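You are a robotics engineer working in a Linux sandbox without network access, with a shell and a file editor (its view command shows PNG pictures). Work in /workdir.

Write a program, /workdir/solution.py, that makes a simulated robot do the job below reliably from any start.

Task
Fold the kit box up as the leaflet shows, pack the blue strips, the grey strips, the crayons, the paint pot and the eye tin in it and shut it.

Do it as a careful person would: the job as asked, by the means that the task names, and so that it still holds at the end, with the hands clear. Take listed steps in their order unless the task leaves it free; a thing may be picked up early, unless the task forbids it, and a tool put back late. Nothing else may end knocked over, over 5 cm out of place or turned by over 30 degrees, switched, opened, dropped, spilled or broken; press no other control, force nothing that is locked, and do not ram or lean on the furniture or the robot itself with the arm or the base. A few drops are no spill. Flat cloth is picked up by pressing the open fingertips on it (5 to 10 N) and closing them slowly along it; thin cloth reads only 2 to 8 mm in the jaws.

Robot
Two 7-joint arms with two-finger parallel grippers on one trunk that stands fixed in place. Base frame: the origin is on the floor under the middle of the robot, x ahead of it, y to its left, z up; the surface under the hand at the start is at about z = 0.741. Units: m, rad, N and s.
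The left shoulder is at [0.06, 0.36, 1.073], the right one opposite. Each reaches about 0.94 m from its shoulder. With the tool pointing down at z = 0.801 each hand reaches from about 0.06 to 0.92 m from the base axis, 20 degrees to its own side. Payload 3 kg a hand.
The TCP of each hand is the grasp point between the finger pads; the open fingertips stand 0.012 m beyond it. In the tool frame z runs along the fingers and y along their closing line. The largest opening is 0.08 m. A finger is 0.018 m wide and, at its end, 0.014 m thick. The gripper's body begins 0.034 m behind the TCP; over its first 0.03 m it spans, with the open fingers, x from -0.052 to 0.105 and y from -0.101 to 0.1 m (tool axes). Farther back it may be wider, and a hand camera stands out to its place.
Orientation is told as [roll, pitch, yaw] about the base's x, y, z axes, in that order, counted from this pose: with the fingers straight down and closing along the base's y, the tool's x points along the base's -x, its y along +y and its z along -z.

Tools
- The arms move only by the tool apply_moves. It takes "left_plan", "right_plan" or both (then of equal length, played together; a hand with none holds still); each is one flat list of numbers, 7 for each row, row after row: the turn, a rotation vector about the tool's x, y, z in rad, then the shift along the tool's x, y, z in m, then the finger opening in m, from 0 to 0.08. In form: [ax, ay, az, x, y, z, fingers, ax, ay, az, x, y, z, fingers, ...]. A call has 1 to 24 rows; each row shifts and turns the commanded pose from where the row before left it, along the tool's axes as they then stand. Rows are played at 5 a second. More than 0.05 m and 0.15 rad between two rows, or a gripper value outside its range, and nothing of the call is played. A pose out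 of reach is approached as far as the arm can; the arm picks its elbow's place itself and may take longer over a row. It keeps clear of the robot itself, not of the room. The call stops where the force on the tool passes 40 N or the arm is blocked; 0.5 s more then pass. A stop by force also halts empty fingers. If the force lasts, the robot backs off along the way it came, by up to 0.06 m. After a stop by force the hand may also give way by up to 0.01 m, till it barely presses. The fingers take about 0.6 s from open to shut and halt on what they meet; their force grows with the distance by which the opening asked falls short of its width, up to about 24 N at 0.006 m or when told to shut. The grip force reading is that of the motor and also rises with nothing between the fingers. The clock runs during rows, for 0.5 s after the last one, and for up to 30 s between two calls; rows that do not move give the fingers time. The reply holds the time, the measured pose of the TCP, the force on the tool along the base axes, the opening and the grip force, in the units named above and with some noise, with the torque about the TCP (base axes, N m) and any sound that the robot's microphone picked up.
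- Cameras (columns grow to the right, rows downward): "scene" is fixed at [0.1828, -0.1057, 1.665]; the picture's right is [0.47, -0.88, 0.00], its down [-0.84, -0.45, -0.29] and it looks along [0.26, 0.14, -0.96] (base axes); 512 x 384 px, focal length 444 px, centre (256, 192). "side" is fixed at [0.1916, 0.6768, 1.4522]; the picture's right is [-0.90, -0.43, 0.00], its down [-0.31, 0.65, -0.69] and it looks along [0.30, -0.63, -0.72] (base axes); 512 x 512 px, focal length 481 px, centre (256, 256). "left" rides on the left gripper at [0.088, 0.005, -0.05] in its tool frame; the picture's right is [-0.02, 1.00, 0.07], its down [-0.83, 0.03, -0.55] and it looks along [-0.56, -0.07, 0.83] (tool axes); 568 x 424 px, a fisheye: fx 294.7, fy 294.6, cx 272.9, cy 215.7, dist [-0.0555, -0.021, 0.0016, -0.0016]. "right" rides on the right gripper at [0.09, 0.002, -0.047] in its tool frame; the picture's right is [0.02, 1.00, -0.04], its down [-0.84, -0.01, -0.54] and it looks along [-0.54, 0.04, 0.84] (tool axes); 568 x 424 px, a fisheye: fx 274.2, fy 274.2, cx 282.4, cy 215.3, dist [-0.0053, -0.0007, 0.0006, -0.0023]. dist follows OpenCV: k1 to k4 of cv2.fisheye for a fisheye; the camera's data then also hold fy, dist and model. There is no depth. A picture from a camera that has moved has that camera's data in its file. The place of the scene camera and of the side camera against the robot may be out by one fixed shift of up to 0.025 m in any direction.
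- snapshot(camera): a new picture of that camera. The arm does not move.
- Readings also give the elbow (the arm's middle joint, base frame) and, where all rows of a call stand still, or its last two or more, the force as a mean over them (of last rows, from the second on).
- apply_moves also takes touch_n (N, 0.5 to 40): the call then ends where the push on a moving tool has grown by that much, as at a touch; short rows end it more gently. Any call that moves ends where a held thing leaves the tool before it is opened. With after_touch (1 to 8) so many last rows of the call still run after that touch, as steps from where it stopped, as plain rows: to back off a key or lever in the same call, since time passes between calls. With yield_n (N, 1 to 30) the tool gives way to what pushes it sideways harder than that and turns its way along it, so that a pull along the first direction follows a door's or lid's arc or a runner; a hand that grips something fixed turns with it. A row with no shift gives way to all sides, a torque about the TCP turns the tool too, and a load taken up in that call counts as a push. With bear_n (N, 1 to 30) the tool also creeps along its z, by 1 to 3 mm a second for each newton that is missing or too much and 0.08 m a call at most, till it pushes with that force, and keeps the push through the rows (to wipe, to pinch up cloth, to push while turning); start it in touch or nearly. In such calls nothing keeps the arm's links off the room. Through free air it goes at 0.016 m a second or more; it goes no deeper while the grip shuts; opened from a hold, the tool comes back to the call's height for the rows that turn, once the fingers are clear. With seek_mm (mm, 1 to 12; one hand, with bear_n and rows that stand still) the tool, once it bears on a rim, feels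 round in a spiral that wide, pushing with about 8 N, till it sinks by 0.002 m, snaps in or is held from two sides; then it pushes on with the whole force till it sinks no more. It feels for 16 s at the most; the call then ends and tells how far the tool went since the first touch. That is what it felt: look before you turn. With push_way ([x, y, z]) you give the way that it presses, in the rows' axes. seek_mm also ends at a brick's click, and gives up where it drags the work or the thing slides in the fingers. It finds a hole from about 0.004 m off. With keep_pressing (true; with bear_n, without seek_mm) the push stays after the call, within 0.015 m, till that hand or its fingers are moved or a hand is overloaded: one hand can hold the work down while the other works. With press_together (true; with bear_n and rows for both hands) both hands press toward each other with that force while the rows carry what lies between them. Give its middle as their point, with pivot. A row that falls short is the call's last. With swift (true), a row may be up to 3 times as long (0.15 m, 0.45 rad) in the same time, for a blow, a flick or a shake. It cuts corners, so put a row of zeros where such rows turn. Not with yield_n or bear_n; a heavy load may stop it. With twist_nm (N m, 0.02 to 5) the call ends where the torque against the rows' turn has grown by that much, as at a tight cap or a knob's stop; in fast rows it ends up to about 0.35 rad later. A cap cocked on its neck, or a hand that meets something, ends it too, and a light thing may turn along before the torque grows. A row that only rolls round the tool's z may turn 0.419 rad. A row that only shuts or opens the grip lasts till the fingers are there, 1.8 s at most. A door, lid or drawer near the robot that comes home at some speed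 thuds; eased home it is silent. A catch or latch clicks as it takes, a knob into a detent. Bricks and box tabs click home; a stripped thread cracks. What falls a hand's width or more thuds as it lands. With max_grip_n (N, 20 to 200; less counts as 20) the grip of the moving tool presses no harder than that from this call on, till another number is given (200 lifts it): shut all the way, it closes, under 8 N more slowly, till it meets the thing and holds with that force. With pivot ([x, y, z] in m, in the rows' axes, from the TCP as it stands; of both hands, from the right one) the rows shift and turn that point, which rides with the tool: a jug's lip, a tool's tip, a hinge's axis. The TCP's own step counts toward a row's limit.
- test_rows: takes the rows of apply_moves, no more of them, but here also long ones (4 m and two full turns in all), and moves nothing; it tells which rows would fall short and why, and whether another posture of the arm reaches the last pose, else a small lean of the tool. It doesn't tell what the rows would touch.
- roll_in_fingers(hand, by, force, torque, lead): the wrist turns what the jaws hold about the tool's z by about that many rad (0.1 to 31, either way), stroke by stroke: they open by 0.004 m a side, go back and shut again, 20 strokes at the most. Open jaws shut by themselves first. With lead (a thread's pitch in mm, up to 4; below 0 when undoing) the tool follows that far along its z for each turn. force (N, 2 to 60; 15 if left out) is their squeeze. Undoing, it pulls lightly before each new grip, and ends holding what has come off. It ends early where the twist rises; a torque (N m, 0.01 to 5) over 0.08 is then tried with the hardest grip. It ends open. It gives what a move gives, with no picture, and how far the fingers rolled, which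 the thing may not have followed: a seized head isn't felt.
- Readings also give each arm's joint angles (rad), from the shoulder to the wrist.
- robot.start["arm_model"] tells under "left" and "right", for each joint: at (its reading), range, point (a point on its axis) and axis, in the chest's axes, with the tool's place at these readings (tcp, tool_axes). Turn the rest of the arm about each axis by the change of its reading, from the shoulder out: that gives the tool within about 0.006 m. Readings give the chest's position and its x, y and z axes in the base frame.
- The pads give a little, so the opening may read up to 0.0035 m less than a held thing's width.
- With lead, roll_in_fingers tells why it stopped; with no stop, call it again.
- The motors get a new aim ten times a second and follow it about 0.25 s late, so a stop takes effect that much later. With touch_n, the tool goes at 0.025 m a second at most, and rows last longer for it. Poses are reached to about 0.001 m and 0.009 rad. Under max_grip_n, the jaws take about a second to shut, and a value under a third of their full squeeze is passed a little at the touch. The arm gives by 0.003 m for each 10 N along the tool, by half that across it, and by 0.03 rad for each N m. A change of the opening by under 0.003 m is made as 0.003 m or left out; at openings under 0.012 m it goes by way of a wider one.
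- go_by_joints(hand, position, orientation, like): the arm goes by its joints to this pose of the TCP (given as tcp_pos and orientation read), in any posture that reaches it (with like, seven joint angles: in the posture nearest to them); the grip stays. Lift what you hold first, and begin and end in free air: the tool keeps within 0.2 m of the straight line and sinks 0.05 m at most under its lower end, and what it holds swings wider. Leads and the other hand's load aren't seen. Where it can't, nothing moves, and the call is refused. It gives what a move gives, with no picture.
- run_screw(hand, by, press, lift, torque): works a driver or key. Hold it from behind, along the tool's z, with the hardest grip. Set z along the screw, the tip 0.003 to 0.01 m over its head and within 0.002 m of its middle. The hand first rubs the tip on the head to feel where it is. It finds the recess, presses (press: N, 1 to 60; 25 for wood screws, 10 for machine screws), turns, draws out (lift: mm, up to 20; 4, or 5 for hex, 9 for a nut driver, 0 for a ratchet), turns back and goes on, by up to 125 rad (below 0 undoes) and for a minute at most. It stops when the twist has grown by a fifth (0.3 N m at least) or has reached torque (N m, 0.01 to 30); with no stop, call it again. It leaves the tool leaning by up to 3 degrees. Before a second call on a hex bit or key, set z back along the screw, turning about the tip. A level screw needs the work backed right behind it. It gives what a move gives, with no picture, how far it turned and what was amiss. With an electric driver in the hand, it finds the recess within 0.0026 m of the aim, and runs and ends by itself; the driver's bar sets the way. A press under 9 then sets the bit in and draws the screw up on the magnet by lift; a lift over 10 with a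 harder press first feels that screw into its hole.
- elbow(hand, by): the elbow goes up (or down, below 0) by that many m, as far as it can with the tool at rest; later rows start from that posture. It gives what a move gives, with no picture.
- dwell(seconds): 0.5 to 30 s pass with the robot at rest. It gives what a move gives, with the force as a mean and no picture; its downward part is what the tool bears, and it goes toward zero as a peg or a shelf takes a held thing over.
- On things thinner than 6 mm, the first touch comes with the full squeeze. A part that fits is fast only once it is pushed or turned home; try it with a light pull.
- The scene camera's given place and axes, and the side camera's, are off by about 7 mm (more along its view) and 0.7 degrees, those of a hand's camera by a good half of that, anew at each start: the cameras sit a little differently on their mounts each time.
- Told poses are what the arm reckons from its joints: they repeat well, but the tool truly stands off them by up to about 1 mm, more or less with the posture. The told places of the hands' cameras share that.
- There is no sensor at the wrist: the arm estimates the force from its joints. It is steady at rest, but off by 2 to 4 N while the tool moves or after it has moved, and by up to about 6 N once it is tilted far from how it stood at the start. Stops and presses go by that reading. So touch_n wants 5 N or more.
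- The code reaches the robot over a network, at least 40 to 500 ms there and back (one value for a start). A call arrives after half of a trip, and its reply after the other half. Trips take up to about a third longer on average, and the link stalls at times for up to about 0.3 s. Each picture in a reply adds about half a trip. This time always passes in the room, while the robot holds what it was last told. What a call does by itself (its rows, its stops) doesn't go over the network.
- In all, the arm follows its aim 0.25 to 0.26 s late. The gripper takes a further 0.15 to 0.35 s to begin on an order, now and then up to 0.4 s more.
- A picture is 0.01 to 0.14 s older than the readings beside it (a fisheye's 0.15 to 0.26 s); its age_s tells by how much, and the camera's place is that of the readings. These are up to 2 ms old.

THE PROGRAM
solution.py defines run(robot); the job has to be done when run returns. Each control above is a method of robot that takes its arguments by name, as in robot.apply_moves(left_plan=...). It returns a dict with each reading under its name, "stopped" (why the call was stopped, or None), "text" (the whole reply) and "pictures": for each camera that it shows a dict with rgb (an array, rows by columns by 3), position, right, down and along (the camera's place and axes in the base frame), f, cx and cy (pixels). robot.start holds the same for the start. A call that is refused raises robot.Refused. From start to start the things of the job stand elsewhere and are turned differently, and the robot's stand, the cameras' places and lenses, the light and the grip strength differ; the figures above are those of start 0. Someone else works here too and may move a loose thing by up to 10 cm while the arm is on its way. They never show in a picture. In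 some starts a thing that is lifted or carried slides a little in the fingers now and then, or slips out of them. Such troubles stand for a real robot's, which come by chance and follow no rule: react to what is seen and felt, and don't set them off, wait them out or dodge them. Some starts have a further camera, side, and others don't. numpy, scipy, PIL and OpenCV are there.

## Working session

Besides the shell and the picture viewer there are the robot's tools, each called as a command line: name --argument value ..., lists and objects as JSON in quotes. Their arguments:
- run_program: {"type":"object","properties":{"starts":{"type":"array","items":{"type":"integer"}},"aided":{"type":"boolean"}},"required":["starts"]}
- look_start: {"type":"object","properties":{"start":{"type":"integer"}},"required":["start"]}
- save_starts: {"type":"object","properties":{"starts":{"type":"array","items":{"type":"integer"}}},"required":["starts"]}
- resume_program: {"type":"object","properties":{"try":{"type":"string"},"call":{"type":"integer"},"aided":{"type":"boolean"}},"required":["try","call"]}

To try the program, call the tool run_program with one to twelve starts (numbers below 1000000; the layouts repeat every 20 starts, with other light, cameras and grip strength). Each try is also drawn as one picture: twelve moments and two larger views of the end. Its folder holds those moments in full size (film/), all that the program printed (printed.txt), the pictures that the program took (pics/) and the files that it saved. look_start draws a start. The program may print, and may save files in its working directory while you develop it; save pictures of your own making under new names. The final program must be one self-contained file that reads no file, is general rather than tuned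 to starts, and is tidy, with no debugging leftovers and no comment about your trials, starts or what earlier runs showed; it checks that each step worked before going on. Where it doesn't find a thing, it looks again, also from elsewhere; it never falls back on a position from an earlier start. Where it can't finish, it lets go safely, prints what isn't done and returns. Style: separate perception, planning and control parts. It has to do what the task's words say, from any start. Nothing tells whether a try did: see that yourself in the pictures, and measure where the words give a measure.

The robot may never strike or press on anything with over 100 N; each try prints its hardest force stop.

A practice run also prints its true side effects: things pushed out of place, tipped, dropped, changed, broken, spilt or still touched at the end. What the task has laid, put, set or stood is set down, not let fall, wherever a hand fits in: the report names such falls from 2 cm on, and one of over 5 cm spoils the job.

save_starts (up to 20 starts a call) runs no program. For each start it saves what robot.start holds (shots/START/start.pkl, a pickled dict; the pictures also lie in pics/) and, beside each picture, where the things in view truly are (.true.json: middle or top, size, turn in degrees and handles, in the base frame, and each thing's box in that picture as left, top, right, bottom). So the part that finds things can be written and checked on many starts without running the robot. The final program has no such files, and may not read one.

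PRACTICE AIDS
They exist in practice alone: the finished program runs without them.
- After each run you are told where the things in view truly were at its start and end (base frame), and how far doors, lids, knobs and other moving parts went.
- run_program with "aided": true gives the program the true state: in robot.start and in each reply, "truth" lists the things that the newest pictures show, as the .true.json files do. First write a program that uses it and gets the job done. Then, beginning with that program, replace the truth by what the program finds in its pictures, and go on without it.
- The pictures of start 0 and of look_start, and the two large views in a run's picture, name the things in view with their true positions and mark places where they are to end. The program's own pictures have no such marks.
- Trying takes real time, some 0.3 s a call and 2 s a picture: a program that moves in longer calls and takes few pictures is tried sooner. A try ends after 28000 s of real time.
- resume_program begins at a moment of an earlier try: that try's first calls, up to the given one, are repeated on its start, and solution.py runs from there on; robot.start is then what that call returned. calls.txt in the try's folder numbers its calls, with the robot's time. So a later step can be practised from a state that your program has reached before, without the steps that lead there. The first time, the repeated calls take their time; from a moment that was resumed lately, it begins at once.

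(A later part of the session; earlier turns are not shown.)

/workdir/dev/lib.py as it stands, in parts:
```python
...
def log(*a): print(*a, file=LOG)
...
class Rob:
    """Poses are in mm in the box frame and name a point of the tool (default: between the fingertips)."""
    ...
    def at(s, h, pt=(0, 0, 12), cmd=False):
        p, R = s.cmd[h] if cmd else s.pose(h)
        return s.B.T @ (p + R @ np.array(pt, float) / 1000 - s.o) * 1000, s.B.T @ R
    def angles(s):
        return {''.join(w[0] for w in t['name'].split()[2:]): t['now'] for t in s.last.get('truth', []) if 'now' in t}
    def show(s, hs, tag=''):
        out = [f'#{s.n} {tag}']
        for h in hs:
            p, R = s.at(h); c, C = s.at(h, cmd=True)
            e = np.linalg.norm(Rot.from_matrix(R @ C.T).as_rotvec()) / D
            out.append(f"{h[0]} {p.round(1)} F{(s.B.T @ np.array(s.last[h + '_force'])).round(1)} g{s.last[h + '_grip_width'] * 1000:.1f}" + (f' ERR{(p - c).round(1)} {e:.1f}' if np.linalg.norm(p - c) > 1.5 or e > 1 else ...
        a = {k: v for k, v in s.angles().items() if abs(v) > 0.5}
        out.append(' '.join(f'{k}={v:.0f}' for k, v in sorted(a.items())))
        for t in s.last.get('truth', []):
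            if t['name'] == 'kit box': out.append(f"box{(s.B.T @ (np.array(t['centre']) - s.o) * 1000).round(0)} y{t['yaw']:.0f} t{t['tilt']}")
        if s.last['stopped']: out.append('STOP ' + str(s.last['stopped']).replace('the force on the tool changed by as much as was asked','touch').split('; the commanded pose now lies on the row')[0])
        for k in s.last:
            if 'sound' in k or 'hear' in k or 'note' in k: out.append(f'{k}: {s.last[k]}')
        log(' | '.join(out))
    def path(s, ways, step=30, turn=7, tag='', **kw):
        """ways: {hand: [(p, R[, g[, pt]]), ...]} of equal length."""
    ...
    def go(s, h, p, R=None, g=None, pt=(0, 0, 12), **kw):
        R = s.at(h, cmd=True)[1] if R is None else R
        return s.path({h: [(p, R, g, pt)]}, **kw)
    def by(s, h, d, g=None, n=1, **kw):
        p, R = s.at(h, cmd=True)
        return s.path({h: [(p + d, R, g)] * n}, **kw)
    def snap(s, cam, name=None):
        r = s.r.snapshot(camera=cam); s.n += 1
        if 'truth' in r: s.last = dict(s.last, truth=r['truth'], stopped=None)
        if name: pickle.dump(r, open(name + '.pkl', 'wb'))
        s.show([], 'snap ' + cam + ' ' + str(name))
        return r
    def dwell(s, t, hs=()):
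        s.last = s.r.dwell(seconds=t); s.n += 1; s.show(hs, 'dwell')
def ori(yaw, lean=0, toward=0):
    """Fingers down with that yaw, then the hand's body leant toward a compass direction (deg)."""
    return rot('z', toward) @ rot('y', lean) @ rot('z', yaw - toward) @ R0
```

```bash
/workdir/lastlog
```

```text
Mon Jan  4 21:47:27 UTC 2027
/workdir/runs/005_start0
#1 | l [-149.4 19.5 100.7] F[1.1 -0.5 0.4] g0 | r [-0.4 -150.3 99.2] F[-1.5 -1.4 1.] g80 | box[0 0 1.] y0 t0
#2 | l [-150.2 19.6 8.4] F[1.6 0.9 0.5] g0 | r [-0.2 -149.3 9.8] F[-1.2 1.4 0.7] g80 | box[0 0 1.] y0 t0
#3 snap left None | box[0 0 1.] y0 t0
#4 | l [-149.4 20.2 0.6] F[0.8 0.5 -0.8] g0 | box[0 0 1.] y0 t0 | STOP stopped in row 18 (left hand): touch
#5 dwell | l [-149.4 20.1 0.5] F[0.8 0.4 -0.9] g0 | r [0.1 -150.2 9.7] F[-0.9 1.4 0.5] g80 | box[0 0 1.] y0 t0
#6 | l [-149.4 20.1 0.6] F[0.8 0.5 -0.8] g0 | box[0 0 1.] y0 t0
#7 | r [-0.4 -150.4 3.8] F[-1.8 1.8 2.6] g80 | box[0 0 1.] y0 t0 | STOP stopped in row 9 (right hand): touch
#8 | r [0.2 -149.8 3.6] F[-7 -3.6 21.3] g80 | box[1 1 1.] y0 t0
#9 | l [-138.6 20.1 0.8] F[0.6 0.7 0.3] g0 | box[1 1 1.] y0 t0 | STOP stopped in row 13 (left hand): touch
#10 dwell | l [-138.6 20.1 0.8] F[0.6 0.9 0.2] g0 | r [0.3 -149.3 3.4] F[-6.5 -3.3 21.3] g80 | box[1 1 1.] y0 t0
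#11 arc5 | l [-137.8 20.4 4.7] F[1.1 0.6 -0.2] g0 | box[1 1 1.] y0 t0
#12 arc10 | l [-137.1 19.4 8.6] F[-0.7 -1 -0.8] g0 | box[1 1 1.] y0 t0
#13 arc20 | l [-135.1 19.9 17.] F[1 -0.1 0.1] g0 | box[1 1 1.] y0 t0
#14 arc30 | l [-131.8 20.5 24.4] F[1.2 0.6 -1.1] g0 | box[1 1 1.] y0 t0
#15 snap left a30 | box[1 1 1.] y0 t0
#16 arc45 | l [-124.4 20.4 26.1] F[2 0.9 0.1] g0 | box[1 1 1.] y0 t0
#17 arc60 | l [-113.9 20.3 26.] F[0.7 0 1.] g0 | box[1 1 1.] y0 t0
#18 arc75 | l [-102.6 20.5 25.8] F[0.9 -0.8 0.3] g0 | box[1 1 1.] y0 t0
#19 arc90 | l [-90.1 20.2 25.3] F[0.7 0 -1.2] g0 | box[1 1 1.] y0 t0
#20 snap left a90 | box[1 1 1.] y0 t0
#21 | l [-100 20.3 26.] F[1.5 -0.5 -1.5] g0 | box[1 1 1.] y0 t0
#22 | l [-110.5 20.1 26.2] F[0.9 -0.2 -0.5] g0 | box[1 1 1.] y0 t0
#23 | l [-120.2 20.1 26.1] F[1.5 0.7 -1.4] g0 | box[1 1 1.] y0 t0
#24 | l [-129.6 20.4 25.9] F[0.8 0.8 0.] g0 | box[1 1 1.] y0 t0
#25 snap left rel | box[1 1 1.] y0 t0
#26 dwell | l [-129.7 20.3 25.9] F[0.8 0.6 0.1] g0 | r [0.4 -149.2 3.4] F[-6.1 -3 21.] g80 | box[1 1 1.] y0 t0
#27 snap side s | box[1 1 1.] y0 t0
```

```bash
cd /workdir && cat > dev/e3.py <<'EOF'
def run(robot):
    b = Rob(robot, [0.4803, 0.1604, 0.7407], -0.4)
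    for k in range(6):
        b.by('left', [0.6, 0, 0], tag='push')
        if b.last['left_force'][0] < -5: break
    p, R = b.at('left', cmd=True)
    def arc(a): return (p + [47 * (1 - np.cos(a * D)), 0, min(47 * np.sin(a * D), 25)], R)
    for a in (5, 10, 20, 30):
        b.path({'left': [arc(x) for x in np.arange(a - (5 if a <= 10 else 10), a + .1, 2.5)]}, tag=f'arc{a}')
    b.snap('left', 'a30')
    for a in (45, 60, 75, 90):
        b.path({'left': [arc(x) for x in np.arange(a - 10, a + .1, 5)]}, tag=f'arc{a}')
    b.snap('left', 'a90')
    for k in range(4): b.by('left', [-10, 0, 0], step=4)
    b.snap('left', 'rel'); b.dwell(5, H); b.snap('side', 's')
EOF
cat dev/lib.py dev/e3.py > solution.py
```

```text
(no output)
```

resume_program --try "005_start0" --call 10 --aided true

```text
start 0: the program ran to its end; ended at 48 s after 23 calls; force stops 0; side effects: kit box inner is still touched; picture: runs/006_start0/film.png
truly, at the start (base frame, m): kit box middle [0.48, 0.16, 0.742], turned 0.0 degrees; blue strips middle [0.534, -0.163, 0.757], turned 83.0 degrees; kit box inside top [0.48, 0.162, 0.744], turned 0.0 degrees; grey strips middle [0.601, -0.14, 0.757], turned 68.0 degrees; crayons middle [0.418, -0.084, 0.757], turned 76.0 degrees; paint pot middle [0.501, -0.069, 0.766], turned 143.0 degrees; eye tin middle [0.451, -0.168, 0.759], turned 137.0 degrees; packing board middle [0.502, -0.129, 0.745], turned -106.0 degrees; kit box front wall middle [0.48, 0.06, 0.742], turned to -0.0 degrees (shut 90.0, open 0.0); kit box wall top middle [0.479, 0.033, 0.742], turned to -0.0 degrees (shut 90.0, open 0.0); kit box right side middle [0.585, 0.16, 0.742], turned to 0.0 degrees (shut 90.0, open 0.0); kit box right front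 ear middle [0.585, 0.057, 0.742], turned to -0.0 degrees (shut 90.0, open 0.0); kit box inner wall middle [0.479, 0.007, 0.742], turned to 0.0 degrees (shut 90.0, open 0.0); kit box left side middle [0.375, 0.161, 0.742], turned to 0.0 degrees (shut 90.0, open 0.0); kit box back wall middle [0.481, 0.261, 0.742], turned to -0.0 degrees (shut 90.0, open 0.0); kit box left front ear middle [0.375, 0.058, 0.742], turned to -0.0 degrees (shut 90.0, open 0.0)
truly, at the end (base frame, m): kit box middle [0.482, 0.162, 0.742], turned -1.0 degrees; blue strips middle [0.534, -0.163, 0.757], turned 83.0 degrees; kit box inside top [0.482, 0.163, 0.744], turned -1.0 degrees; grey strips middle [0.601, -0.14, 0.757], turned 68.0 degrees; crayons middle [0.418, -0.084, 0.757], turned 76.0 degrees; paint pot middle [0.501, -0.069, 0.766], turned 143.0 degrees; eye tin middle [0.451, -0.168, 0.759], turned 137.0 degrees; kit box inner wall middle [0.481, 0.008, 0.742], turned to 0.2 degrees (shut 90.0, open 0.0); kit box wall top middle [0.481, 0.034, 0.742], turned to -0.1 degrees (shut 90.0, open 0.0); kit box left side middle [0.377, 0.163, 0.743], turned to 0.5 degrees (shut 90.0, open 0.0); kit box front wall middle [0.481, 0.061, 0.742], turned to -0.0 degrees (shut 90.0, open 0.0); kit box left back ear middle [0.378, 0.262, 0.743], turned to 0.0 degrees (shut 90.0, open 0.0); kit box left front ear middle [0.376, 0.06, 0.743], turned to 0.0 degrees (shut 90.0, open 0.0); kit box right front ear middle [0.586, 0.058, 0.742], turned to -0.0 degrees (shut 90.0, open 0.0); packing board middle [0.502, -0.129, 0.745], turned -106.0 degrees; kit box back wall middle [0.483, 0.262, 0.742], turned to -0.1 degrees (shut 90.0, open 0.0)
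truly, parts that move: kit box front wall turns from 90 (shut) to 0 (open) degrees: -0 at the start, -0 to -0 on the way, -0 at the end; kit box wall top turns from 90 (shut) to 0 (open) degrees: -0 at the start, -0.1 to -0 on the way, -0.1 at the end; kit box right side turns from 90 (shut) to 0 (open) degrees: 0 at the start, 0 to 0 on the way, 0 at the end; kit box right front ear turns from 90 (shut) to 0 (open) degrees: -0 at the start, -0 to -0 on the way, -0 at the end; kit box inner wall turns from 90 (shut) to 0 (open) degrees: 0 at the start, 0 to 0.2 on the way, 0.2 at the end; kit box left side turns from 90 (shut) to 0 (open) degrees: 0 at the start, 0 to 0.5 on the way, 0.5 at the end; kit box back wall turns from 90 (shut) to 0 (open) degrees: -0 at the start, -0.1 to -0 on the way, -0.1 at the end; kit box left front ear turns from 90 (shut) to 0 (open) degrees: -0 at the start, -0 to -0 on the way, 0 at the end
```

```bash
/workdir/lastlog
```

```text
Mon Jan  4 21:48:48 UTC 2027
/workdir/runs/006_start0
#1 push | l [-138 20.4 0.9] F[1.8 0.7 0.1] g0 | box[1 1 1.] y0 t0
#2 push | l [-136.7 20.2 0.9] F[1.6 -1 0.3] g0 | box[1 1 1.] y0 t0
#3 push | l [-136.8 20.2 0.9] F[1.5 -1 0.4] g0 | box[1 1 1.] y0 t0
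#4 push | l [-136.4 20.6 1.] F[0 -1.3 -0.4] g0 | box[1 1 1.] y0 t0
#5 push | l [-135.8 20.3 1.2] F[-1.4 -0.3 -0.2] g0 | box[1 1 1.] y0 t0
#6 push | l [-135.3 19.8 0.7] F[-1.5 0.4 -0.3] g0 | box[2 1 1.] y-1 t0
#7 arc5 | l [-134.1 20.5 4.9] F[1.9 1.8 0.2] g0 | box[2 1 1.] y-1 t0
#8 arc10 | l [-133.6 20.4 8.8] F[0.5 0 -0.3] g0 | box[2 1 1.] y-1 t0
#9 arc20 | l [-131.8 20.5 16.6] F[0.7 -0.7 -0.1] g0 | box[2 1 1.] y-1 t0
#10 arc30 | l [-128.5 20.7 24.1] F[1.6 -0.4 -1.5] g0 | box[2 1 1.] y-1 t0
#11 snap left a30 | box[2 1 1.] y-1 t0
#12 arc45 | l [-120.8 20.1 25.8] F[1.6 -1.4 -2.1] g0 | box[2 1 1.] y-1 t0
#13 arc60 | l [-111.5 20.4 26.1] F[0.6 -0.1 -1.] g0 | box[2 1 1.] y-1 t0
#14 arc75 | l [-99.6 20.3 25.3] F[2.3 1.6 -2.] g0 | box[2 1 1.] y-1 t0
#15 arc90 | l [-87.8 20.6 26.2] F[0.9 0.9 0.3] g0 | box[2 1 1.] y-1 t0
#16 snap left a90 | box[2 1 1.] y-1 t0
#17 | l [-97.5 19.9 25.9] F[1.4 1.1 -0.6] g0 | box[2 1 1.] y-1 t0
#18 | l [-107.1 20.4 25.5] F[1.1 -1.1 0.5] g0 | box[2 1 1.] y-1 t0
#19 | l [-117.2 19.8 26.1] F[2.6 0.4 -1.] g0 | box[2 1 1.] y-1 t0
#20 | l [-127.5 20.6 25.6] F[0.1 -0.1 -1.] g0 | box[2 1 1.] y-1 t0
#21 snap left rel | box[2 1 1.] y-1 t0
#22 dwell | l [-127.4 20.6 25.6] F[0.2 -0.1 -1.1] g0 | r [1.1 -149.1 3.7] F[-4.5 -1.9 22.3] g80 | box[2 2 1.] y-1 t0
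#23 snap side s | box[2 2 1.] y-1 t0
```

```bash
cd /workdir && cat > dev/e3.py <<'EOF'
def run(robot):
    b = Rob(robot, [0.4803, 0.1604, 0.7412], -0.4)
    b.path({'left': [([-150, 0, 150], ori(0), 0)]})
    b.path({'left': [([-145, 0, 100], ori(0), 0)], 'right': [([100, -10, 100], ori(0), 80)]})
    b.path({'left': [([-145, 0, 4], ori(0), 0)], 'right': [([100, -10, 8], ori(0), 80)]})
    b.snap('left')
    b.by('left', [0, 0, -8], step=0.5, touch_n=5)
    b.by('left', [0, 0, 0.6])
    r = b.by('right', [0, 0, -11], step=1, touch_n=6)
    r = b.by('right', [0, 0, 0], n=8, bear_n=25, keep_pressing=True)
    b.by('left', [20, 0, 0], step=1, touch_n=6)
    for k in range(10):
        b.by('left', [0.8, 0, 0], tag='push')
        if b.last['left_force'][0] < -8: break
    p, R = b.at('left', cmd=True)
    def arc(a): return (p + [47 * (1 - np.cos(a * D)), 0, min(47 * np.sin(a * D), 25)], R)
    for a in (2.5, 5, 7.5, 10):
        b.path({'left': [arc(a)]}, tag=f'arc{a}', step=1)
    for a in (20, 30):
        b.path({'left': [arc(x) for x in np.arange(a - 7.5, a + .1, 2.5)]}, tag=f'arc{a}')
    b.snap('left', 'a30')
    for a in (45, 60, 75, 90):
        b.path({'left': [arc(x) for x in np.arange(a - 10, a + .1, 5)]}, tag=f'arc{a}')
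    b.snap('left', 'a90')
    for k in range(4): b.by('left', [-10, 0, 0], step=4)
    b.snap('left', 'rel'); b.dwell(5, H); b.snap('side', 's')
EOF
cat dev/lib.py dev/e3.py > solution.py
```

```text
(no output)
```

run_program --starts '[0]' --aided true

```text
start 0: the program ran to its end; ended at 47 s after 33 calls; force stops 0; side effects: kit box right side is still touched; picture: runs/007_start0/film.png
truly, at the start (base frame, m): kit box middle [0.48, 0.16, 0.742], turned 0.0 degrees; blue strips middle [0.534, -0.163, 0.757], turned 83.0 degrees; kit box inside top [0.48, 0.162, 0.744], turned 0.0 degrees; grey strips middle [0.601, -0.14, 0.757], turned 68.0 degrees; crayons middle [0.418, -0.084, 0.757], turned 76.0 degrees; paint pot middle [0.501, -0.069, 0.766], turned 143.0 degrees; eye tin middle [0.451, -0.168, 0.759], turned 137.0 degrees; packing board middle [0.502, -0.129, 0.745], turned -106.0 degrees; kit box front wall middle [0.48, 0.06, 0.742], turned to -0.0 degrees (shut 90.0, open 0.0); kit box wall top middle [0.479, 0.033, 0.742], turned to -0.0 degrees (shut 90.0, open 0.0); kit box right side middle [0.585, 0.16, 0.742], turned to 0.0 degrees (shut 90.0, open 0.0); kit box right front ear middle [0.585, 0.057, 0.742], turned to -0.0 degrees (shut 90.0, open 0.0); kit box inner wall middle [0.479, 0.007, 0.742], turned to 0.0 degrees (shut 90.0, open 0.0); kit box left side middle [0.375, 0.161, 0.742], turned to 0.0 degrees (shut 90.0, open 0.0); kit box back wall middle [0.481, 0.261, 0.742], turned to -0.0 degrees (shut 90.0, open 0.0); kit box left front ear middle [0.375, 0.058, 0.742], turned to -0.0 degrees (shut 90.0, open 0.0)
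truly, at the end (base frame, m): kit box middle [0.484, 0.163, 0.742], turned -1.0 degrees; blue strips middle [0.534, -0.163, 0.757], turned 83.0 degrees; kit box inside top [0.484, 0.164, 0.744], turned -1.0 degrees; crayons middle [0.418, -0.084, 0.757], turned 76.0 degrees; paint pot middle [0.501, -0.069, 0.766], turned 143.0 degrees; eye tin middle [0.451, -0.168, 0.759], turned 137.0 degrees; kit box right side middle [0.589, 0.162, 0.742], turned to -0.0 degrees (shut 90.0, open 0.0); kit box left side middle [0.379, 0.164, 0.743], turned to 1.0 degrees (shut 90.0, open 0.0); kit box right front ear middle [0.588, 0.059, 0.742], turned to 0.1 degrees (shut 90.0, open 0.0); kit box right back ear middle [0.59, 0.261, 0.742], turned to 0.0 degrees (shut 90.0, open 0.0); kit box left front ear middle [0.378, 0.061, 0.743], turned to -0.0 degrees (shut 90.0, open 0.0); kit box left back ear middle [0.38, 0.263, 0.743], turned to -0.0 degrees (shut 90.0, open 0.0); kit box front wall middle [0.483, 0.062, 0.743], turned to 0.7 degrees (shut 90.0, open 0.0); kit box back wall middle [0.485, 0.263, 0.742], turned to 0.0 degrees (shut 90.0, open 0.0); kit box wall top middle [0.483, 0.036, 0.743], turned to -0.0 degrees (shut 90.0, open 0.0); kit box inner wall middle [0.482, 0.009, 0.743], turned to -0.0 degrees (shut 90.0, open 0.0)
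truly, parts that move: kit box front wall turns from 90 (shut) to 0 (open) degrees: -0 at the start, -0 to 0.7 on the way, 0.7 at the end; kit box wall top turns from 90 (shut) to 0 (open) degrees: -0 at the start, -0 to -0 on the way, -0 at the end; kit box right side turns from 90 (shut) to 0 (open) degrees: 0 at the start, 0 to 3.8 on the way, -0 at the end; kit box right front ear turns from 90 (shut) to 0 (open) degrees: -0 at the start, -0 to 0.1 on the way, 0.1 at the end; kit box inner wall turns from 90 (shut) to 0 (open) degrees: 0 at the start, 0 to 0 on the way, -0 at the end; kit box left side turns from 90 (shut) to 0 (open) degrees: 0 at the start, 0 to 1 on the way, 1 at the end; kit box back wall turns from 90 (shut) to 0 (open) degrees: -0 at the start, -0 to 1.3 on the way, 0 at the end; kit box left front ear turns from 90 (shut) to 0 (open) degrees: -0 at the start, -0 to -0 on the way, -0 at the end
```

```bash
/workdir/lastlog
```

```text
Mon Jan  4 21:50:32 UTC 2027
/workdir/runs/007_start0
#1 | l [-150.1 0.3 149.1] F[0.7 1.2 -0.8] g0 | box[0 0 1.] y0 t0
#2 | l [-145.3 -0.2 100.5] F[0 2 -0.1] g0 | r [100 -9.7 101.2] F[-1.5 -0.3 3.2] g80 | box[0 0 1.] y0 t0
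#3 | l [-145.5 0 4.3] F[-0.5 -0.4 0.6] g0 | r [99.9 -9.7 8.6] F[-1.9 0.7 0.9] g80 | box[0 0 1.] y0 t0
#4 snap left None | box[0 0 1.] y0 t0
#5 | l [-145.5 0 0.2] F[1 0.7 -0.4] g0 | box[0 0 1.] y0 t0 | STOP stopped in row 11 (left hand): touch
#6 | l [-145.5 0 0.1] F[1.1 0.7 -0.3] g0 | box[0 0 1.] y0 t0
#7 | r [100.5 -10 3.5] F[-1.7 0.6 2.] g80 | box[0 0 1.] y0 t0 | STOP stopped in row 9 (right hand): touch
#8 | r [101.7 -8.8 3.3] F[-6 -5.3 24.1] g80 | box[2 1 1.] y0 t0
#9 | l [-135.8 -0.5 0.6] F[-1.4 0.7 0.7] g0 | box[2 2 1.] y0 t0 | STOP stopped in row 14 (left hand): touch
#10 push | l [-135.3 -0.1 0.7] F[-0.6 0.5 0.9] g0 | box[2 2 1.] y0 t0
#11 push | l [-134.8 0.2 0.5] F[-2.7 1.7 0.9] g0 | box[2 2 1.] y0 t0
#12 push | l [-134.7 0.2 0.5] F[-5.3 0.9 1.2] g0 | box[2 2 1.] y0 t0
#13 push | l [-134.4 0.6 0.7] F[-7.4 -0.3 1.] g0 ERR[-1.8 1 0.1] 0.2 | box[3 2 1.] y0 t0
#14 push | l [-134.3 0.6 0.7] F[-9.2 0.2 1.6] g0 ERR[-2.5 1.1 0.1] 0.4 | box[3 2 1.] y0 t0
#15 arc2.5 | l [-133.9 1 1.3] F[-7.2 -0.4 0.4] g0 ERR[-2.1 1.5 -1.3] 0.4 | box[3 2 2.] y0 t0
#16 arc5 | l [-134 0.7 3.6] F[-3.8 -0.4 0.6] g0 ERR[-2.3 1.2 -1.1] 0.4 | rs=1 | box[3 2 2.] y0 t1
#17 arc7.5 | l [-133.8 0.9 5.5] F[-3 0.8 1.2] g0 ERR[-2.4 1.4 -1.2] 0.4 | rs=1 | box[3 2 3.] y0 t1
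#18 arc10 | l [-133.6 0.8 7.4] F[-4.9 0.7 0.7] g0 ERR[-2.5 1.3 -1.4] 0.4 | bw=1 rs=2 | box[3 2 4.] y0 t2
#19 arc20 | l [-133 0.8 15.] F[-9.7 0.5 0.5] g0 ERR[-4 1.3 -1.7] 0.5 | bw=1 fw=1 rs=4 | box[4 3 7.] y0 t4
#20 arc30 | l [-125.4 0 24.5] F[0.3 0.3 -2.3] g0 | fw=1 ls=1 | box[4 3 1.] y-1 t0
#21 snap left a30 | fw=1 ls=1 | box[4 3 1.] y-1 t0
#22 arc45 | l [-117.4 0.1 25.1] F[0.3 0.1 -1.1] g0 | fw=1 ls=1 | box[4 3 1.] y-1 t0
#23 arc60 | l [-108 0.1 25.8] F[1.5 -1.1 -0.5] g0 | fw=1 ls=1 | box[4 3 1.] y-1 t0
#24 arc75 | l [-108 0 25.9] F[1.5 -1.1 -0.5] g0 ERR[-11 0.5 0.3] 0 | fw=1 ls=1 | box[4 3 1.] y-1 t0
#25 arc90 | l [-108 0 25.9] F[1.5 -1 -0.5] g0 ERR[-23.2 0.5 0.3] 0 | fw=1 ls=1 | box[4 3 1.] y-1 t0
#26 snap left a90 | fw=1 ls=1 | box[4 3 1.] y-1 t0
#27 | l [-118.4 -0.2 25.8] F[1.4 1.1 -1.7] g0 ERR[-23.6 0.3 0.2] 0 | fw=1 ls=1 | box[4 3 1.] y-1 t0
#28 | l [-127.7 -0.3 26.] F[0.3 0.9 0.] g0 ERR[-22.9 0.2 0.4] 0 | fw=1 ls=1 | box[4 3 1.] y-1 t0
#29 | l [-137.6 0.1 25.6] F[0.7 1 -2.] g0 ERR[-22.8 0.6 0.] 0 | fw=1 ls=1 | box[4 3 1.] y-1 t0
#30 | l [-147.3 -0.5 25.3] F[1.7 0.9 -0.4] g0 ERR[-22.5 0 -0.3] 0 | fw=1 ls=1 | box[4 3 1.] y-1 t0
#31 snap left rel | fw=1 ls=1 | box[4 3 1.] y-1 t0
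#32 dwell | l [-147.6 -0.6 25.4] F[1 0.9 -0.7] g0 ERR[-22.8 -0.1 -0.2] 0 | r [104 -8.1 3.1] F[-1.5 -2.5 25.3] g80 ERR[2.3 0.7 -0.2] 0.4 | fw=1 ls=1 | box[4 3 1.] y-1 t0
#33 snap side s | fw=1 ls=1 | box[4 3 1.] y-1 t0
```

```bash
cd /workdir && cat > dev/e3.py <<'EOF'
def run(robot):
    b = Rob(robot, [0.4803, 0.1604, 0.7412], -0.4)
    RL = ori(-90, 3.5, 180); PT = (0, -40, 12)
    b.go('left', [-134, 66, 100], RL, 80, PT)
    b.go('right', [-10, -64, 100], ori(90, 12, -90), 80)
    b.path({'left': [([-134, 66, 5], RL, 80, PT)], 'right': [([-10, -64, 10], ori(90, 12, -90), 80)]})
    b.snap('left')
    b.by('left', [0, 0, -8], step=0.5, touch_n=5)
    b.by('left', [0, 0, 0.4])
    r = b.by('right', [0, 0, -11], step=1, touch_n=6)
    r = b.by('right', [0, 0, -6], step=2)
    b.by('left', [20, 0, 0], step=1, touch_n=6)
    for k in range(10):
        b.by('left', [1, 0, 0], tag='push')
        if b.last['left_force'][0] < -7: break
    p, R = b.at('left', cmd=True)
    def arc(a): return (p + [47 * (1 - np.cos(a * D)), 0, min(47 * np.sin(a * D), 25)], R)
    for a in (2.5, 5, 7.5, 10):
        b.path({'left': [arc(a)]}, tag=f'arc{a}', step=1)
    for a in (20, 30):
        b.path({'left': [arc(x) for x in np.arange(a - 7.5, a + .1, 2.5)]}, tag=f'arc{a}')
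    b.snap('left', 'a30')
    for a in (45, 60, 75, 90):
        b.path({'left': [arc(x) for x in np.arange(a - 10, a + .1, 5)]}, tag=f'arc{a}')
    b.snap('left', 'a90')
    for k in range(4): b.by('left', [-8, 0, 0], step=4)
    b.snap('left', 'rel'); b.dwell(5, H); b.dwell(20, H); b.snap('side', 's')
EOF
cat dev/lib.py dev/e3.py > solution.py
```

```text
(no output)
```

run_program --starts '[0]' --aided true

```text
start 0: the program ran to its end; ended at 72 s after 39 calls; force stops 0; side effects: kit box is still touched; picture: runs/008_start0/film.png
truly, at the start (base frame, m): kit box middle [0.48, 0.16, 0.742], turned 0.0 degrees; blue strips middle [0.534, -0.163, 0.757], turned 83.0 degrees; kit box inside top [0.48, 0.162, 0.744], turned 0.0 degrees; grey strips middle [0.601, -0.14, 0.757], turned 68.0 degrees; crayons middle [0.418, -0.084, 0.757], turned 76.0 degrees; paint pot middle [0.501, -0.069, 0.766], turned 143.0 degrees; eye tin middle [0.451, -0.168, 0.759], turned 137.0 degrees; packing board middle [0.502, -0.129, 0.745], turned -106.0 degrees; kit box front wall middle [0.48, 0.06, 0.742], turned to -0.0 degrees (shut 90.0, open 0.0); kit box wall top middle [0.479, 0.033, 0.742], turned to -0.0 degrees (shut 90.0, open 0.0); kit box right side middle [0.585, 0.16, 0.742], turned to 0.0 degrees (shut 90.0, open 0.0); kit box right front ear middle [0.585, 0.057, 0.742], turned to -0.0 degrees (shut 90.0, open 0.0); kit box inner wall middle [0.479, 0.007, 0.742], turned to 0.0 degrees (shut 90.0, open 0.0); kit box left side middle [0.375, 0.161, 0.742], turned to 0.0 degrees (shut 90.0, open 0.0); kit box back wall middle [0.481, 0.261, 0.742], turned to -0.0 degrees (shut 90.0, open 0.0); kit box left front ear middle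 [0.375, 0.058, 0.742], turned to -0.0 degrees (shut 90.0, open 0.0)
truly, at the end (base frame, m): kit box middle [0.491, 0.159, 0.742], turned -2.0 degrees; kit box inside top [0.491, 0.16, 0.744], turned -2.0 degrees; crayons middle [0.418, -0.084, 0.757], turned 76.0 degrees; eye tin middle [0.451, -0.168, 0.759], turned 137.0 degrees; kit box front wall middle [0.487, 0.059, 0.742], turned to 0.0 degrees (shut 90.0, open 0.0); kit box left back ear middle [0.39, 0.263, 0.742], turned to 0.0 degrees (shut 90.0, open 0.0); kit box wall top middle [0.486, 0.032, 0.742], turned to -0.0 degrees (shut 90.0, open 0.0); kit box left side middle [0.386, 0.163, 0.742], turned to 0.1 degrees (shut 90.0, open 0.0); kit box inner wall middle [0.485, 0.005, 0.742], turned to -0.0 degrees (shut 90.0, open 0.0); kit box back wall middle [0.495, 0.259, 0.742], turned to -0.0 degrees (shut 90.0, open 0.0); kit box left front ear middle [0.382, 0.061, 0.742], turned to 0.0 degrees (shut 90.0, open 0.0); kit box right front ear middle [0.592, 0.052, 0.742], turned to 0.0 degrees (shut 90.0, open 0.0); kit box left lid wing middle [0.404, 0.361, 0.742], turned to 0.0 degrees (shut 90.0, open 0.0); kit box right side middle [0.596, 0.154, 0.742], turned to 0.0 degrees (shut 90.0, open 0.0); kit box lid middle [0.499, 0.354, 0.742], turned to 0.0 degrees (shut 90.0, open 0.0); kit box right back ear middle [0.6, 0.254, 0.742], turned to -0.0 degrees (shut 90.0, open 0.0)
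truly, parts that move: kit box front wall turns from 90 (shut) to 0 (open) degrees: -0 at the start, -0 to -0 on the way, 0 at the end; kit box wall top turns from 90 (shut) to 0 (open) degrees: -0 at the start, -0 to -0 on the way, -0 at the end; kit box right side turns from 90 (shut) to 0 (open) degrees: 0 at the start, 0 to 0 on the way, 0 at the end; kit box right front ear turns from 90 (shut) to 0 (open) degrees: -0 at the start, -0 to -0 on the way, 0 at the end; kit box inner wall turns from 90 (shut) to 0 (open) degrees: 0 at the start, 0 to 0 on the way, -0 at the end; kit box left side turns from 90 (shut) to 0 (open) degrees: 0 at the start, 0 to 0.1 on the way, 0.1 at the end; kit box back wall turns from 90 (shut) to 0 (open) degrees: -0 at the start, -0 to -0 on the way, -0 at the end; kit box left front ear turns from 90 (shut) to 0 (open) degrees: -0 at the start, -0 to -0 on the way, 0 at the end
```

```bash
/workdir/lastlog
```

```text
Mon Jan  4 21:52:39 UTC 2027
/workdir/runs/008_start0
#1 | l [-94.5 66.3 102.3] F[1.7 -1.5 0.] g80 | box[0 0 1.] y0 t0
#2 | r [-10.4 -63.5 100.3] F[-2.2 -1 1.5] g80 | box[0 0 1.] y0 t0
#3 | l [-93.5 66 7.6] F[-0.1 0.1 1.] g80 | r [-9.9 -63.5 11.] F[-2.1 -1.6 3.3] g80 | box[0 0 1.] y0 t0
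#4 snap left None | box[0 0 1.] y0 t0
#5 | l [-93.7 66 3.1] F[1.5 -1.2 0.6] g80 | box[0 0 1.] y0 t0 | STOP stopped in row 12 (left hand): touch
#6 | l [-93.7 66 3.1] F[1.4 -1.1 1.] g80 | box[0 0 1.] y0 t0
#7 | r [-10 -64 5.4] F[-2.6 -1.4 3.4] g80 | box[0 0 1.] y0 t0 | STOP stopped in row 10 (right hand): touch
#8 | r [-10 -63.9 5.1] F[-5.8 -4.9 15.8] g80 ERR[0 0.1 5.7] 0 | box[0 0 1.] y0 t0
#9 | l [-86 66.5 3.2] F[0.1 -0.1 0.8] g80 | box[3 0 1.] y-1 t0 | STOP stopped in row 11 (left hand): touch
#10 push | l [-84.8 65.8 3.1] F[0.7 0.5 -0.2] g80 | box[3 0 1.] y-1 t0
#11 push | l [-83.8 66.6 3.] F[1.3 0.9 0.9] g80 | box[4 0 1.] y-1 t0
#12 push | l [-83.6 65.3 3.] F[1.4 0.3 1.6] g80 | box[4 0 1.] y-1 t0
#13 push | l [-82.7 66.1 3.] F[2.1 0 1.3] g80 | box[5 0 1.] y-1 t0
#14 push | l [-81 65.9 3.] F[1.7 0.3 0.] g80 | box[6 -1 1.] y-2 t0
#15 push | l [-80.2 66.4 2.9] F[2.4 0.4 -0.1] g80 | box[7 -1 1.] y-2 t0
#16 push | l [-78.7 65.8 3.] F[1.3 1.3 -0.6] g80 | box[8 -1 1.] y-2 t0
#17 push | l [-77.9 66.5 3.2] F[2.1 0.4 0.4] g80 | box[9 -1 1.] y-2 t0
#18 push | l [-76.6 66 3.1] F[2 1.8 0.3] g80 | box[10 -1 1.] y-2 t0
#19 push | l [-76.6 66.1 3.] F[2 1.4 0.6] g80 | box[10 -1 1.] y-2 t0
#20 arc2.5 | l [-75.8 66.4 3.9] F[1.3 1.1 1.4] g80 | box[11 -1 1.] y-2 t0
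#21 arc5 | l [-75.5 66.2 6.7] F[0.4 -0.9 0.4] g80 | box[11 -2 1.] y-2 t0
#22 arc7.5 | l [-75.6 66.4 8.8] F[1.8 -0.5 -1.4] g80 | box[11 -1 1.] y-2 t0
#23 arc10 | l [-76 66.3 10.9] F[1.8 0.2 -1.2] g80 | box[11 -1 1.] y-2 t0
#24 arc20 | l [-73.2 66.4 18.7] F[-0.1 -0.2 -1.6] g80 | box[11 -1 1.] y-2 t0
#25 arc30 | l [-69.6 66 26.5] F[1.1 0.7 -1.9] g80 | box[11 -1 1.] y-2 t0
#26 snap left a30 | box[11 -1 1.] y-2 t0
#27 arc45 | l [-62.2 66.2 27.9] F[1 0.9 0.5] g80 | box[11 -1 1.] y-2 t0
#28 arc60 | l [-52.7 65.9 27.8] F[0.9 1.7 2.1] g80 | box[11 -1 1.] y-2 t0
#29 arc75 | l [-41.3 66.3 27.5] F[-0.3 1.4 -0.9] g80 | box[11 -1 1.] y-2 t0
#30 arc90 | l [-29 65.6 27.8] F[1.7 0.7 0.1] g80 | box[11 -1 1.] y-2 t0
#31 snap left a90 | box[11 -1 1.] y-2 t0
#32 | l [-37 66.1 27.7] F[1.6 2.3 -1.4] g80 | box[11 -1 1.] y-2 t0
#33 | l [-45 66.1 27.7] F[1.3 0.7 -0.9] g80 | box[11 -1 1.] y-2 t0
#34 | l [-53.2 66.3 28.] F[3.4 0.9 0.3] g80 | box[11 -1 1.] y-2 t0
#35 | l [-60.9 66.5 28.] F[1.8 0.2 0.4] g80 | box[11 -1 1.] y-2 t0
#36 snap left rel | box[11 -1 1.] y-2 t0
#37 dwell | l [-60.9 66.4 28.] F[1.7 0.2 0.4] g80 | r [-9 -63.6 5.3] F[-3.4 -1.6 2.7] g80 ERR[1 0.4 5.9] 0.3 | box[11 -1 1.] y-2 t0
#38 dwell | l [-60.9 66.4 28.] F[1.8 0.2 0.4] g80 | r [-9 -63.6 5.3] F[-3.3 -1.5 2.7] g80 ERR[1 0.4 5.9] 0.3 | box[11 -1 1.] y-2 t0
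#39 snap side s | box[11 -1 1.] y-2 t0
```

```bash
cd /workdir && python3 - <<'EOF'
s=open('dev/e3.py').read()
i=s.index("    RL = ori"); j=s.index("    b.by('left', [20, 0, 0]")
s=s[:i]+"    r = b.by('right', [0, 0, 0], n=8, bear_n=28, keep_pressing=True)\n"+s[j:]
open('dev/e3.py','w').write(s)
s=open('dev/lib.py').read()
s=s.replace("""            if t['name'] == 'kit box': out.append(f"box{(s.B.T @ (np.array(t['centre']) - s.o) * 1000).round(0)} y{t['yaw']:.0f} t{t['tilt']}")""",
"""            if t['name'] == 'kit box':
                bx = f"box{(s.B.T @ (np.array(t['centre']) - s.o) * 1000).round(0)} y{t['yaw']:.0f} t{t['tilt']}"
                if bx != getattr(s, 'bx', ''): out.append(bx)
                s.bx = bx""")
open('dev/lib.py','w').write(s)
EOF
cat dev/lib.py dev/e3.py > solution.py
```

```text
(no output)
```

resume_program --try "008_start0" --call 7 --aided true

```text
start 0: the program ran to its end; ended at 68 s after 27 calls; force stops 0; side effects: kit box is still touched; picture: runs/009_start0/film.png
truly, at the start (base frame, m): kit box middle [0.48, 0.16, 0.742], turned 0.0 degrees; blue strips middle [0.534, -0.163, 0.757], turned 83.0 degrees; kit box inside top [0.48, 0.162, 0.744], turned 0.0 degrees; grey strips middle [0.601, -0.14, 0.757], turned 68.0 degrees; crayons middle [0.418, -0.084, 0.757], turned 76.0 degrees; paint pot middle [0.501, -0.069, 0.766], turned 143.0 degrees; eye tin middle [0.451, -0.168, 0.759], turned 137.0 degrees; packing board middle [0.502, -0.129, 0.745], turned -106.0 degrees; kit box front wall middle [0.48, 0.06, 0.742], turned to -0.0 degrees (shut 90.0, open 0.0); kit box wall top middle [0.479, 0.033, 0.742], turned to -0.0 degrees (shut 90.0, open 0.0); kit box right side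 middle [0.585, 0.16, 0.742], turned to 0.0 degrees (shut 90.0, open 0.0); kit box right front ear middle [0.585, 0.057, 0.742], turned to -0.0 degrees (shut 90.0, open 0.0); kit box inner wall middle [0.479, 0.007, 0.742], turned to 0.0 degrees (shut 90.0, open 0.0); kit box left side middle [0.375, 0.161, 0.742], turned to 0.0 degrees (shut 90.0, open 0.0); kit box back wall middle [0.481, 0.261, 0.742], turned to -0.0 degrees (shut 90.0, open 0.0); kit box left front ear middle [0.375, 0.058, 0.742], turned to -0.0 degrees (shut 90.0, open 0.0)
truly, at the end (base frame, m): kit box middle [0.484, 0.164, 0.742], turned -1.0 degrees; kit box inside top [0.484, 0.165, 0.744], turned -1.0 degrees; grey strips middle [0.601, -0.14, 0.757], turned 68.0 degrees; crayons middle [0.418, -0.084, 0.757], turned 76.0 degrees; eye tin middle [0.451, -0.168, 0.759], turned 137.0 degrees; kit box front wall middle [0.482, 0.063, 0.742], turned to 0.1 degrees (shut 90.0, open 0.0); kit box wall top middle [0.482, 0.036, 0.742], turned to -0.0 degrees (shut 90.0, open 0.0); kit box left back ear middle [0.38, 0.265, 0.742], turned to 0.0 degrees (shut 90.0, open 0.0); kit box left side middle [0.379, 0.165, 0.742], turned to 0.2 degrees (shut 90.0, open 0.0); kit box inner wall middle [0.482, 0.01, 0.742], turned to -0.0 degrees (shut 90.0, open 0.0); kit box back wall middle [0.485, 0.264, 0.742], turned to -0.0 degrees (shut 90.0, open 0.0); kit box left front ear middle [0.377, 0.063, 0.742], turned to 0.0 degrees (shut 90.0, open 0.0); kit box right front ear middle [0.587, 0.06, 0.742], turned to 0.1 degrees (shut 90.0, open 0.0); kit box right side middle [0.589, 0.162, 0.742], turned to 0.0 degrees (shut 90.0, open 0.0); kit box left lid wing middle [0.392, 0.363, 0.742],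 turned to 0.0 degrees (shut 90.0, open 0.0); kit box lid middle [0.486, 0.359, 0.742], turned to 0.0 degrees (shut 90.0, open 0.0)
truly, parts that move: kit box front wall turns from 90 (shut) to 0 (open) degrees: -0 at the start, -0 to 0.1 on the way, 0.1 at the end; kit box wall top turns from 90 (shut) to 0 (open) degrees: -0 at the start, -0 to -0 on the way, -0 at the end; kit box right side turns from 90 (shut) to 0 (open) degrees: 0 at the start, 0 to 0 on the way, 0 at the end; kit box right front ear turns from 90 (shut) to 0 (open) degrees: -0 at the start, -0 to 0.1 on the way, 0.1 at the end; kit box inner wall turns from 90 (shut) to 0 (open) degrees: 0 at the start, 0 to 0 on the way, -0 at the end; kit box left side turns from 90 (shut) to 0 (open) degrees: 0 at the start, 0 to 6.7 on the way, 0.2 at the end; kit box back wall turns from 90 (shut) to 0 (open) degrees: -0 at the start, -0.1 to -0 on the way, -0 at the end; kit box left front ear turns from 90 (shut) to 0 (open) degrees: -0 at the start, -0 to -0 on the way, 0 at the end
```

```bash
/workdir/lastlog
```

```text
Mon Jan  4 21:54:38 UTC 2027
/workdir/runs/009_start0
#1 | r [-8.4 -62 4.1] F[-8.1 -8.2 27.2] g79.2 | box[1 2 1.] y0 t0
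#2 | l [-86.3 66.6 3.2] F[0 0.3 0.6] g80 | box[2 2 1.] y0 t0 | STOP stopped in row 11 (left hand): touch
#3 push | l [-86.1 66.4 3.1] F[-1.7 1 0.1] g80 | 
#4 push | l [-86.1 66.3 3.1] F[-2.5 1.6 0.3] g80 ERR[-1.7 -0.3 -0.1] 0.2 | 
#5 push | l [-85.5 66.3 2.7] F[-5.4 1.6 -0.5] g80 ERR[-2.2 -0.3 -0.5] 0.4 | box[2 3 1.] y-1 t0
#6 push | l [-84.8 66.8 2.6] F[-5.9 2.5 1.2] g80 ERR[-2.5 0.2 -0.6] 0.5 | box[3 3 1.] y-1 t0
#7 push | l [-84.4 67 2.6] F[-7.4 2.3 2.] g80 ERR[-3.1 0.4 -0.6] 0.5 | 
#8 arc2.5 | l [-83.8 67.4 4.4] F[-6.1 2.2 0.2] g80 ERR[-2.5 0.8 -0.9] 0.4 | ls=2 | box[4 3 1.] y-1 t0
#9 arc5 | l [-83.6 67.1 5.9] F[-4.8 2.1 -0.3] g80 ERR[-2.4 0.5 -1.4] 0.3 | ls=4
#10 arc7.5 | l [-83.5 67.3 8.2] F[-4.1 1.4 -1.6] g80 ERR[-2.6 0.6 -1.1] 0.3 | ls=7
#11 arc10 | l [-80.1 66 11.5] F[-0.2 -0.8 -0.6] g80 | 
#12 arc20 | l [-79.1 65.8 19.5] F[1.4 -0.1 -0.4] g80 | 
#13 arc30 | l [-75.2 65.8 26.5] F[-0.1 -0.4 -1.2] g80 | 
#14 snap left a30 | 
#15 arc45 | l [-67.9 65.7 28.4] F[0.4 0.4 -0.3] g80 | 
#16 arc60 | l [-58.1 66.3 28.3] F[2 1.3 0.4] g80 | 
#17 arc75 | l [-46.9 65.8 28.] F[1 0.7 -1.5] g80 | 
#18 arc90 | l [-34.2 65.9 28.1] F[0.5 0.7 -1.9] g80 | 
#19 snap left a90 | 
#20 | l [-42.5 66.1 28.9] F[0.4 1.7 -0.5] g80 | 
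#21 | l [-50.2 66 28.5] F[0.2 0.7 -1.8] g80 | 
#22 | l [-58 65.8 28.3] F[0.8 1.1 0.3] g80 | 
#23 | l [-66.5 66 27.7] F[0.7 1.5 -0.3] g80 | 
#24 snap left rel | 
#25 dwell | l [-66.8 66 27.9] F[0.6 1.1 -0.7] g80 | r [-6.5 -60 3.5] F[-3.3 -5.4 27.] g79.6 ERR[1.9 2 -0.6] 0.8 | 
#26 dwell | l [-66.8 66 27.9] F[0.7 1.1 -0.9] g80 | r [-6.5 -59.7 3.7] F[-3 -4.9 26.6] g79.6 ERR[1.8 2.3 -0.4] 0.8 | box[4 4 1.] y-1 t0
#27 snap side s | 
```

```bash
cd /workdir && head -12 runs/009_start0/calls.txt | tail -6; cat > dev/e3.py <<'EOF'
def run(robot):
    b = Rob(robot, [0.4803, 0.1604, 0.7412], -0.4)
    p, R = b.at('left', cmd=True)
    way = [float(x) for x in R.T @ [1, 0, 0]]
    r = b.by('left', [0, 0, 0], n=5, bear_n=11, push_way=way); log(r['text'].split('chest axes')[1])
    for k in range(5):
        b.by('left', [0.2 + 0.4 * k, 0, 4], step=1, bear_n=11 if k < 3 else 8, push_way=way)
        if b.angles()['ls'] < 1: return
    b.snap('left', 'a30')
    def back():
        p, R = b.at('left')
        for k in range(3): b.by('left', [-6, 0, 0], step=4, tag='back')
        b.dwell(3)
        b.go('left', p, step=4, tag='again')
    back()
    for j in range(3):
        for k in range(3): b.by('left', [5, 0, 0], step=4)
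        back()
    b.by('left', [-20, 0, 0])
    b.snap('left', 'rel'); b.dwell(5, H); b.dwell(20, H); b.snap('side', 's')
EOF
cat dev/lib.py dev/e3.py > solution.py
```

```text
7 14.9 s apply_moves
8 17.1 s apply_moves
9 20.0 s apply_moves
10 20.8 s apply_moves
11 21.7 s apply_moves
12 22.5 s apply_moves
```

resume_program --try "009_start0" --call 9 --aided true

```text
start 0: the program ran to its end; ended at 27 s after 4 calls; force stops 0; side effects: kit box is still touched; picture: runs/010_start0/film.png
truly, at the start (base frame, m): kit box middle [0.48, 0.16, 0.742], turned 0.0 degrees; blue strips middle [0.534, -0.163, 0.757], turned 83.0 degrees; kit box inside top [0.48, 0.162, 0.744], turned 0.0 degrees; grey strips middle [0.601, -0.14, 0.757], turned 68.0 degrees; crayons middle [0.418, -0.084, 0.757], turned 76.0 degrees; paint pot middle [0.501, -0.069, 0.766], turned 143.0 degrees; eye tin middle [0.451, -0.168, 0.759], turned 137.0 degrees; packing board middle [0.502, -0.129, 0.745], turned -106.0 degrees; kit box front wall middle [0.48, 0.06, 0.742], turned to -0.0 degrees (shut 90.0, open 0.0); kit box wall top middle [0.479, 0.033, 0.742], turned to -0.0 degrees (shut 90.0, open 0.0); kit box right side middle [0.585, 0.16, 0.742], turned to 0.0 degrees (shut 90.0, open 0.0); kit box right front ear middle [0.585, 0.057, 0.742], turned to -0.0 degrees (shut 90.0, open 0.0); kit box inner wall middle [0.479, 0.007, 0.742], turned to 0.0 degrees (shut 90.0, open 0.0); kit box left side middle [0.375, 0.161, 0.742], turned to 0.0 degrees (shut 90.0, open 0.0); kit box back wall middle [0.481, 0.261, 0.742], turned to -0.0 degrees (shut 90.0, open 0.0); kit box left front ear middle [0.375, 0.058, 0.742], turned to -0.0 degrees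 (shut 90.0, open 0.0)
truly, at the end (base frame, m): kit box middle [0.487, 0.162, 0.742], turned -2.0 degrees; kit box inside top [0.487, 0.164, 0.744], turned -2.0 degrees; grey strips middle [0.601, -0.14, 0.757], turned 68.0 degrees; crayons middle [0.418, -0.084, 0.757], turned 76.0 degrees; eye tin middle [0.451, -0.168, 0.759], turned 137.0 degrees; kit box front wall middle [0.483, 0.062, 0.742], turned to 0.0 degrees (shut 90.0, open 0.0); kit box left back ear middle [0.385, 0.266, 0.742], turned to 0.0 degrees (shut 90.0, open 0.0); kit box wall top middle [0.482, 0.035, 0.742], turned to -0.0 degrees (shut 90.0, open 0.0); kit box left side middle [0.382, 0.166, 0.742], turned to 0.0 degrees (shut 90.0, open 0.0); kit box inner wall middle [0.482, 0.009, 0.742], turned to -0.0 degrees (shut 90.0, open 0.0); kit box back wall middle [0.49, 0.262, 0.742], turned to -0.0 degrees (shut 90.0, open 0.0); kit box left front ear middle [0.378, 0.064, 0.742], turned to 0.0 degrees (shut 90.0, open 0.0); kit box right front ear middle [0.588, 0.056, 0.742], turned to 0.0 degrees (shut 90.0, open 0.0); kit box right side middle [0.592, 0.159, 0.742], turned to 0.0 degrees (shut 90.0, open 0.0); kit box left lid wing middle [0.399, 0.364, 0.742], turned to 0.0 degrees (shut 90.0, open 0.0); kit box lid middle [0.494, 0.357, 0.742], turned to 0.0 degrees (shut 90.0, open 0.0)
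truly, parts that move: kit box front wall turns from 90 (shut) to 0 (open) degrees: -0 at the start, -0 to -0 on the way, 0 at the end; kit box wall top turns from 90 (shut) to 0 (open) degrees: -0 at the start, -0 to -0 on the way, -0 at the end; kit box right side turns from 90 (shut) to 0 (open) degrees: 0 at the start, 0 to 0 on the way, 0 at the end; kit box right front ear turns from 90 (shut) to 0 (open) degrees: -0 at the start, -0 to -0 on the way, 0 at the end; kit box inner wall turns from 90 (shut) to 0 (open) degrees: 0 at the start, 0 to 0 on the way, -0 at the end; kit box left side turns from 90 (shut) to 0 (open) degrees: 0 at the start, 0 to 7.7 on the way, 0 at the end; kit box back wall turns from 90 (shut) to 0 (open) degrees: -0 at the start, -0 to -0 on the way, -0 at the end; kit box left front ear turns from 90 (shut) to 0 (open) degrees: -0 at the start, -0 to -0 on the way, 0 at the end
```

```bash
/workdir/lastlog
```

```text
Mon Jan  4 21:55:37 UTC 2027
/workdir/runs/010_start0
#1 | l [-82.8 67.2 2.6] F[-9.2 6.9 3.9] g80 | box[4 2 1.] y-1 t0
: [[1.0, 0.0, 0.0007], [0.0, 1.0, 0.0001], [-0.0007, -0.0001, 1.0]]
#2 | l [-79.7 68.3 5.5] F[-9.8 3.7 -2.2] g80 | ls=3 | box[6 2 1.] y-2 t0
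#3 | l [-78.5 68.3 8.8] F[-10.3 6.6 -2.1] g80 | ls=8 | box[7 2 1.] y-2 t0
#4 | l [-71.8 66.2 15.] F[1.2 1.6 0.1] g80 | 
```

```bash
cd /workdir && cat > dev/e3.py <<'EOF'
def run(robot):
    b = Rob(robot, [0.4803, 0.1604, 0.7412], -0.4)
    p, R = b.at('left', cmd=True)
    def arc(a, d): return (p + [47 * (1 - np.cos(a * D)) + d, 0, min(47 * np.sin(a * D), 22)], R)
    ways = [arc(0, d) for d in (2, 4, 6, 7)] + [arc(a, 8) for a in np.arange(2, 41, 2)]
    b.path({'left': ways})
    if b.angles()['ls'] < 1: return
    b.snap('left', 'a30')
    def back():
        p, R = b.at('left')
        for k in range(3): b.by('left', [-6, 0, -3], step=4, tag='back')
        b.dwell(3)
        b.go('left', p, step=4, tag='again')
    for j in range(3):
        for k in range(3): b.by('left', [5, 0, 0], step=4)
        back()
    b.by('left', [-30, 0, 0])
    b.snap('left', 'rel'); b.dwell(5, H); b.dwell(20, H); b.snap('side', 's')
EOF
cat dev/lib.py dev/e3.py > solution.py
```

```text
(no output)
```

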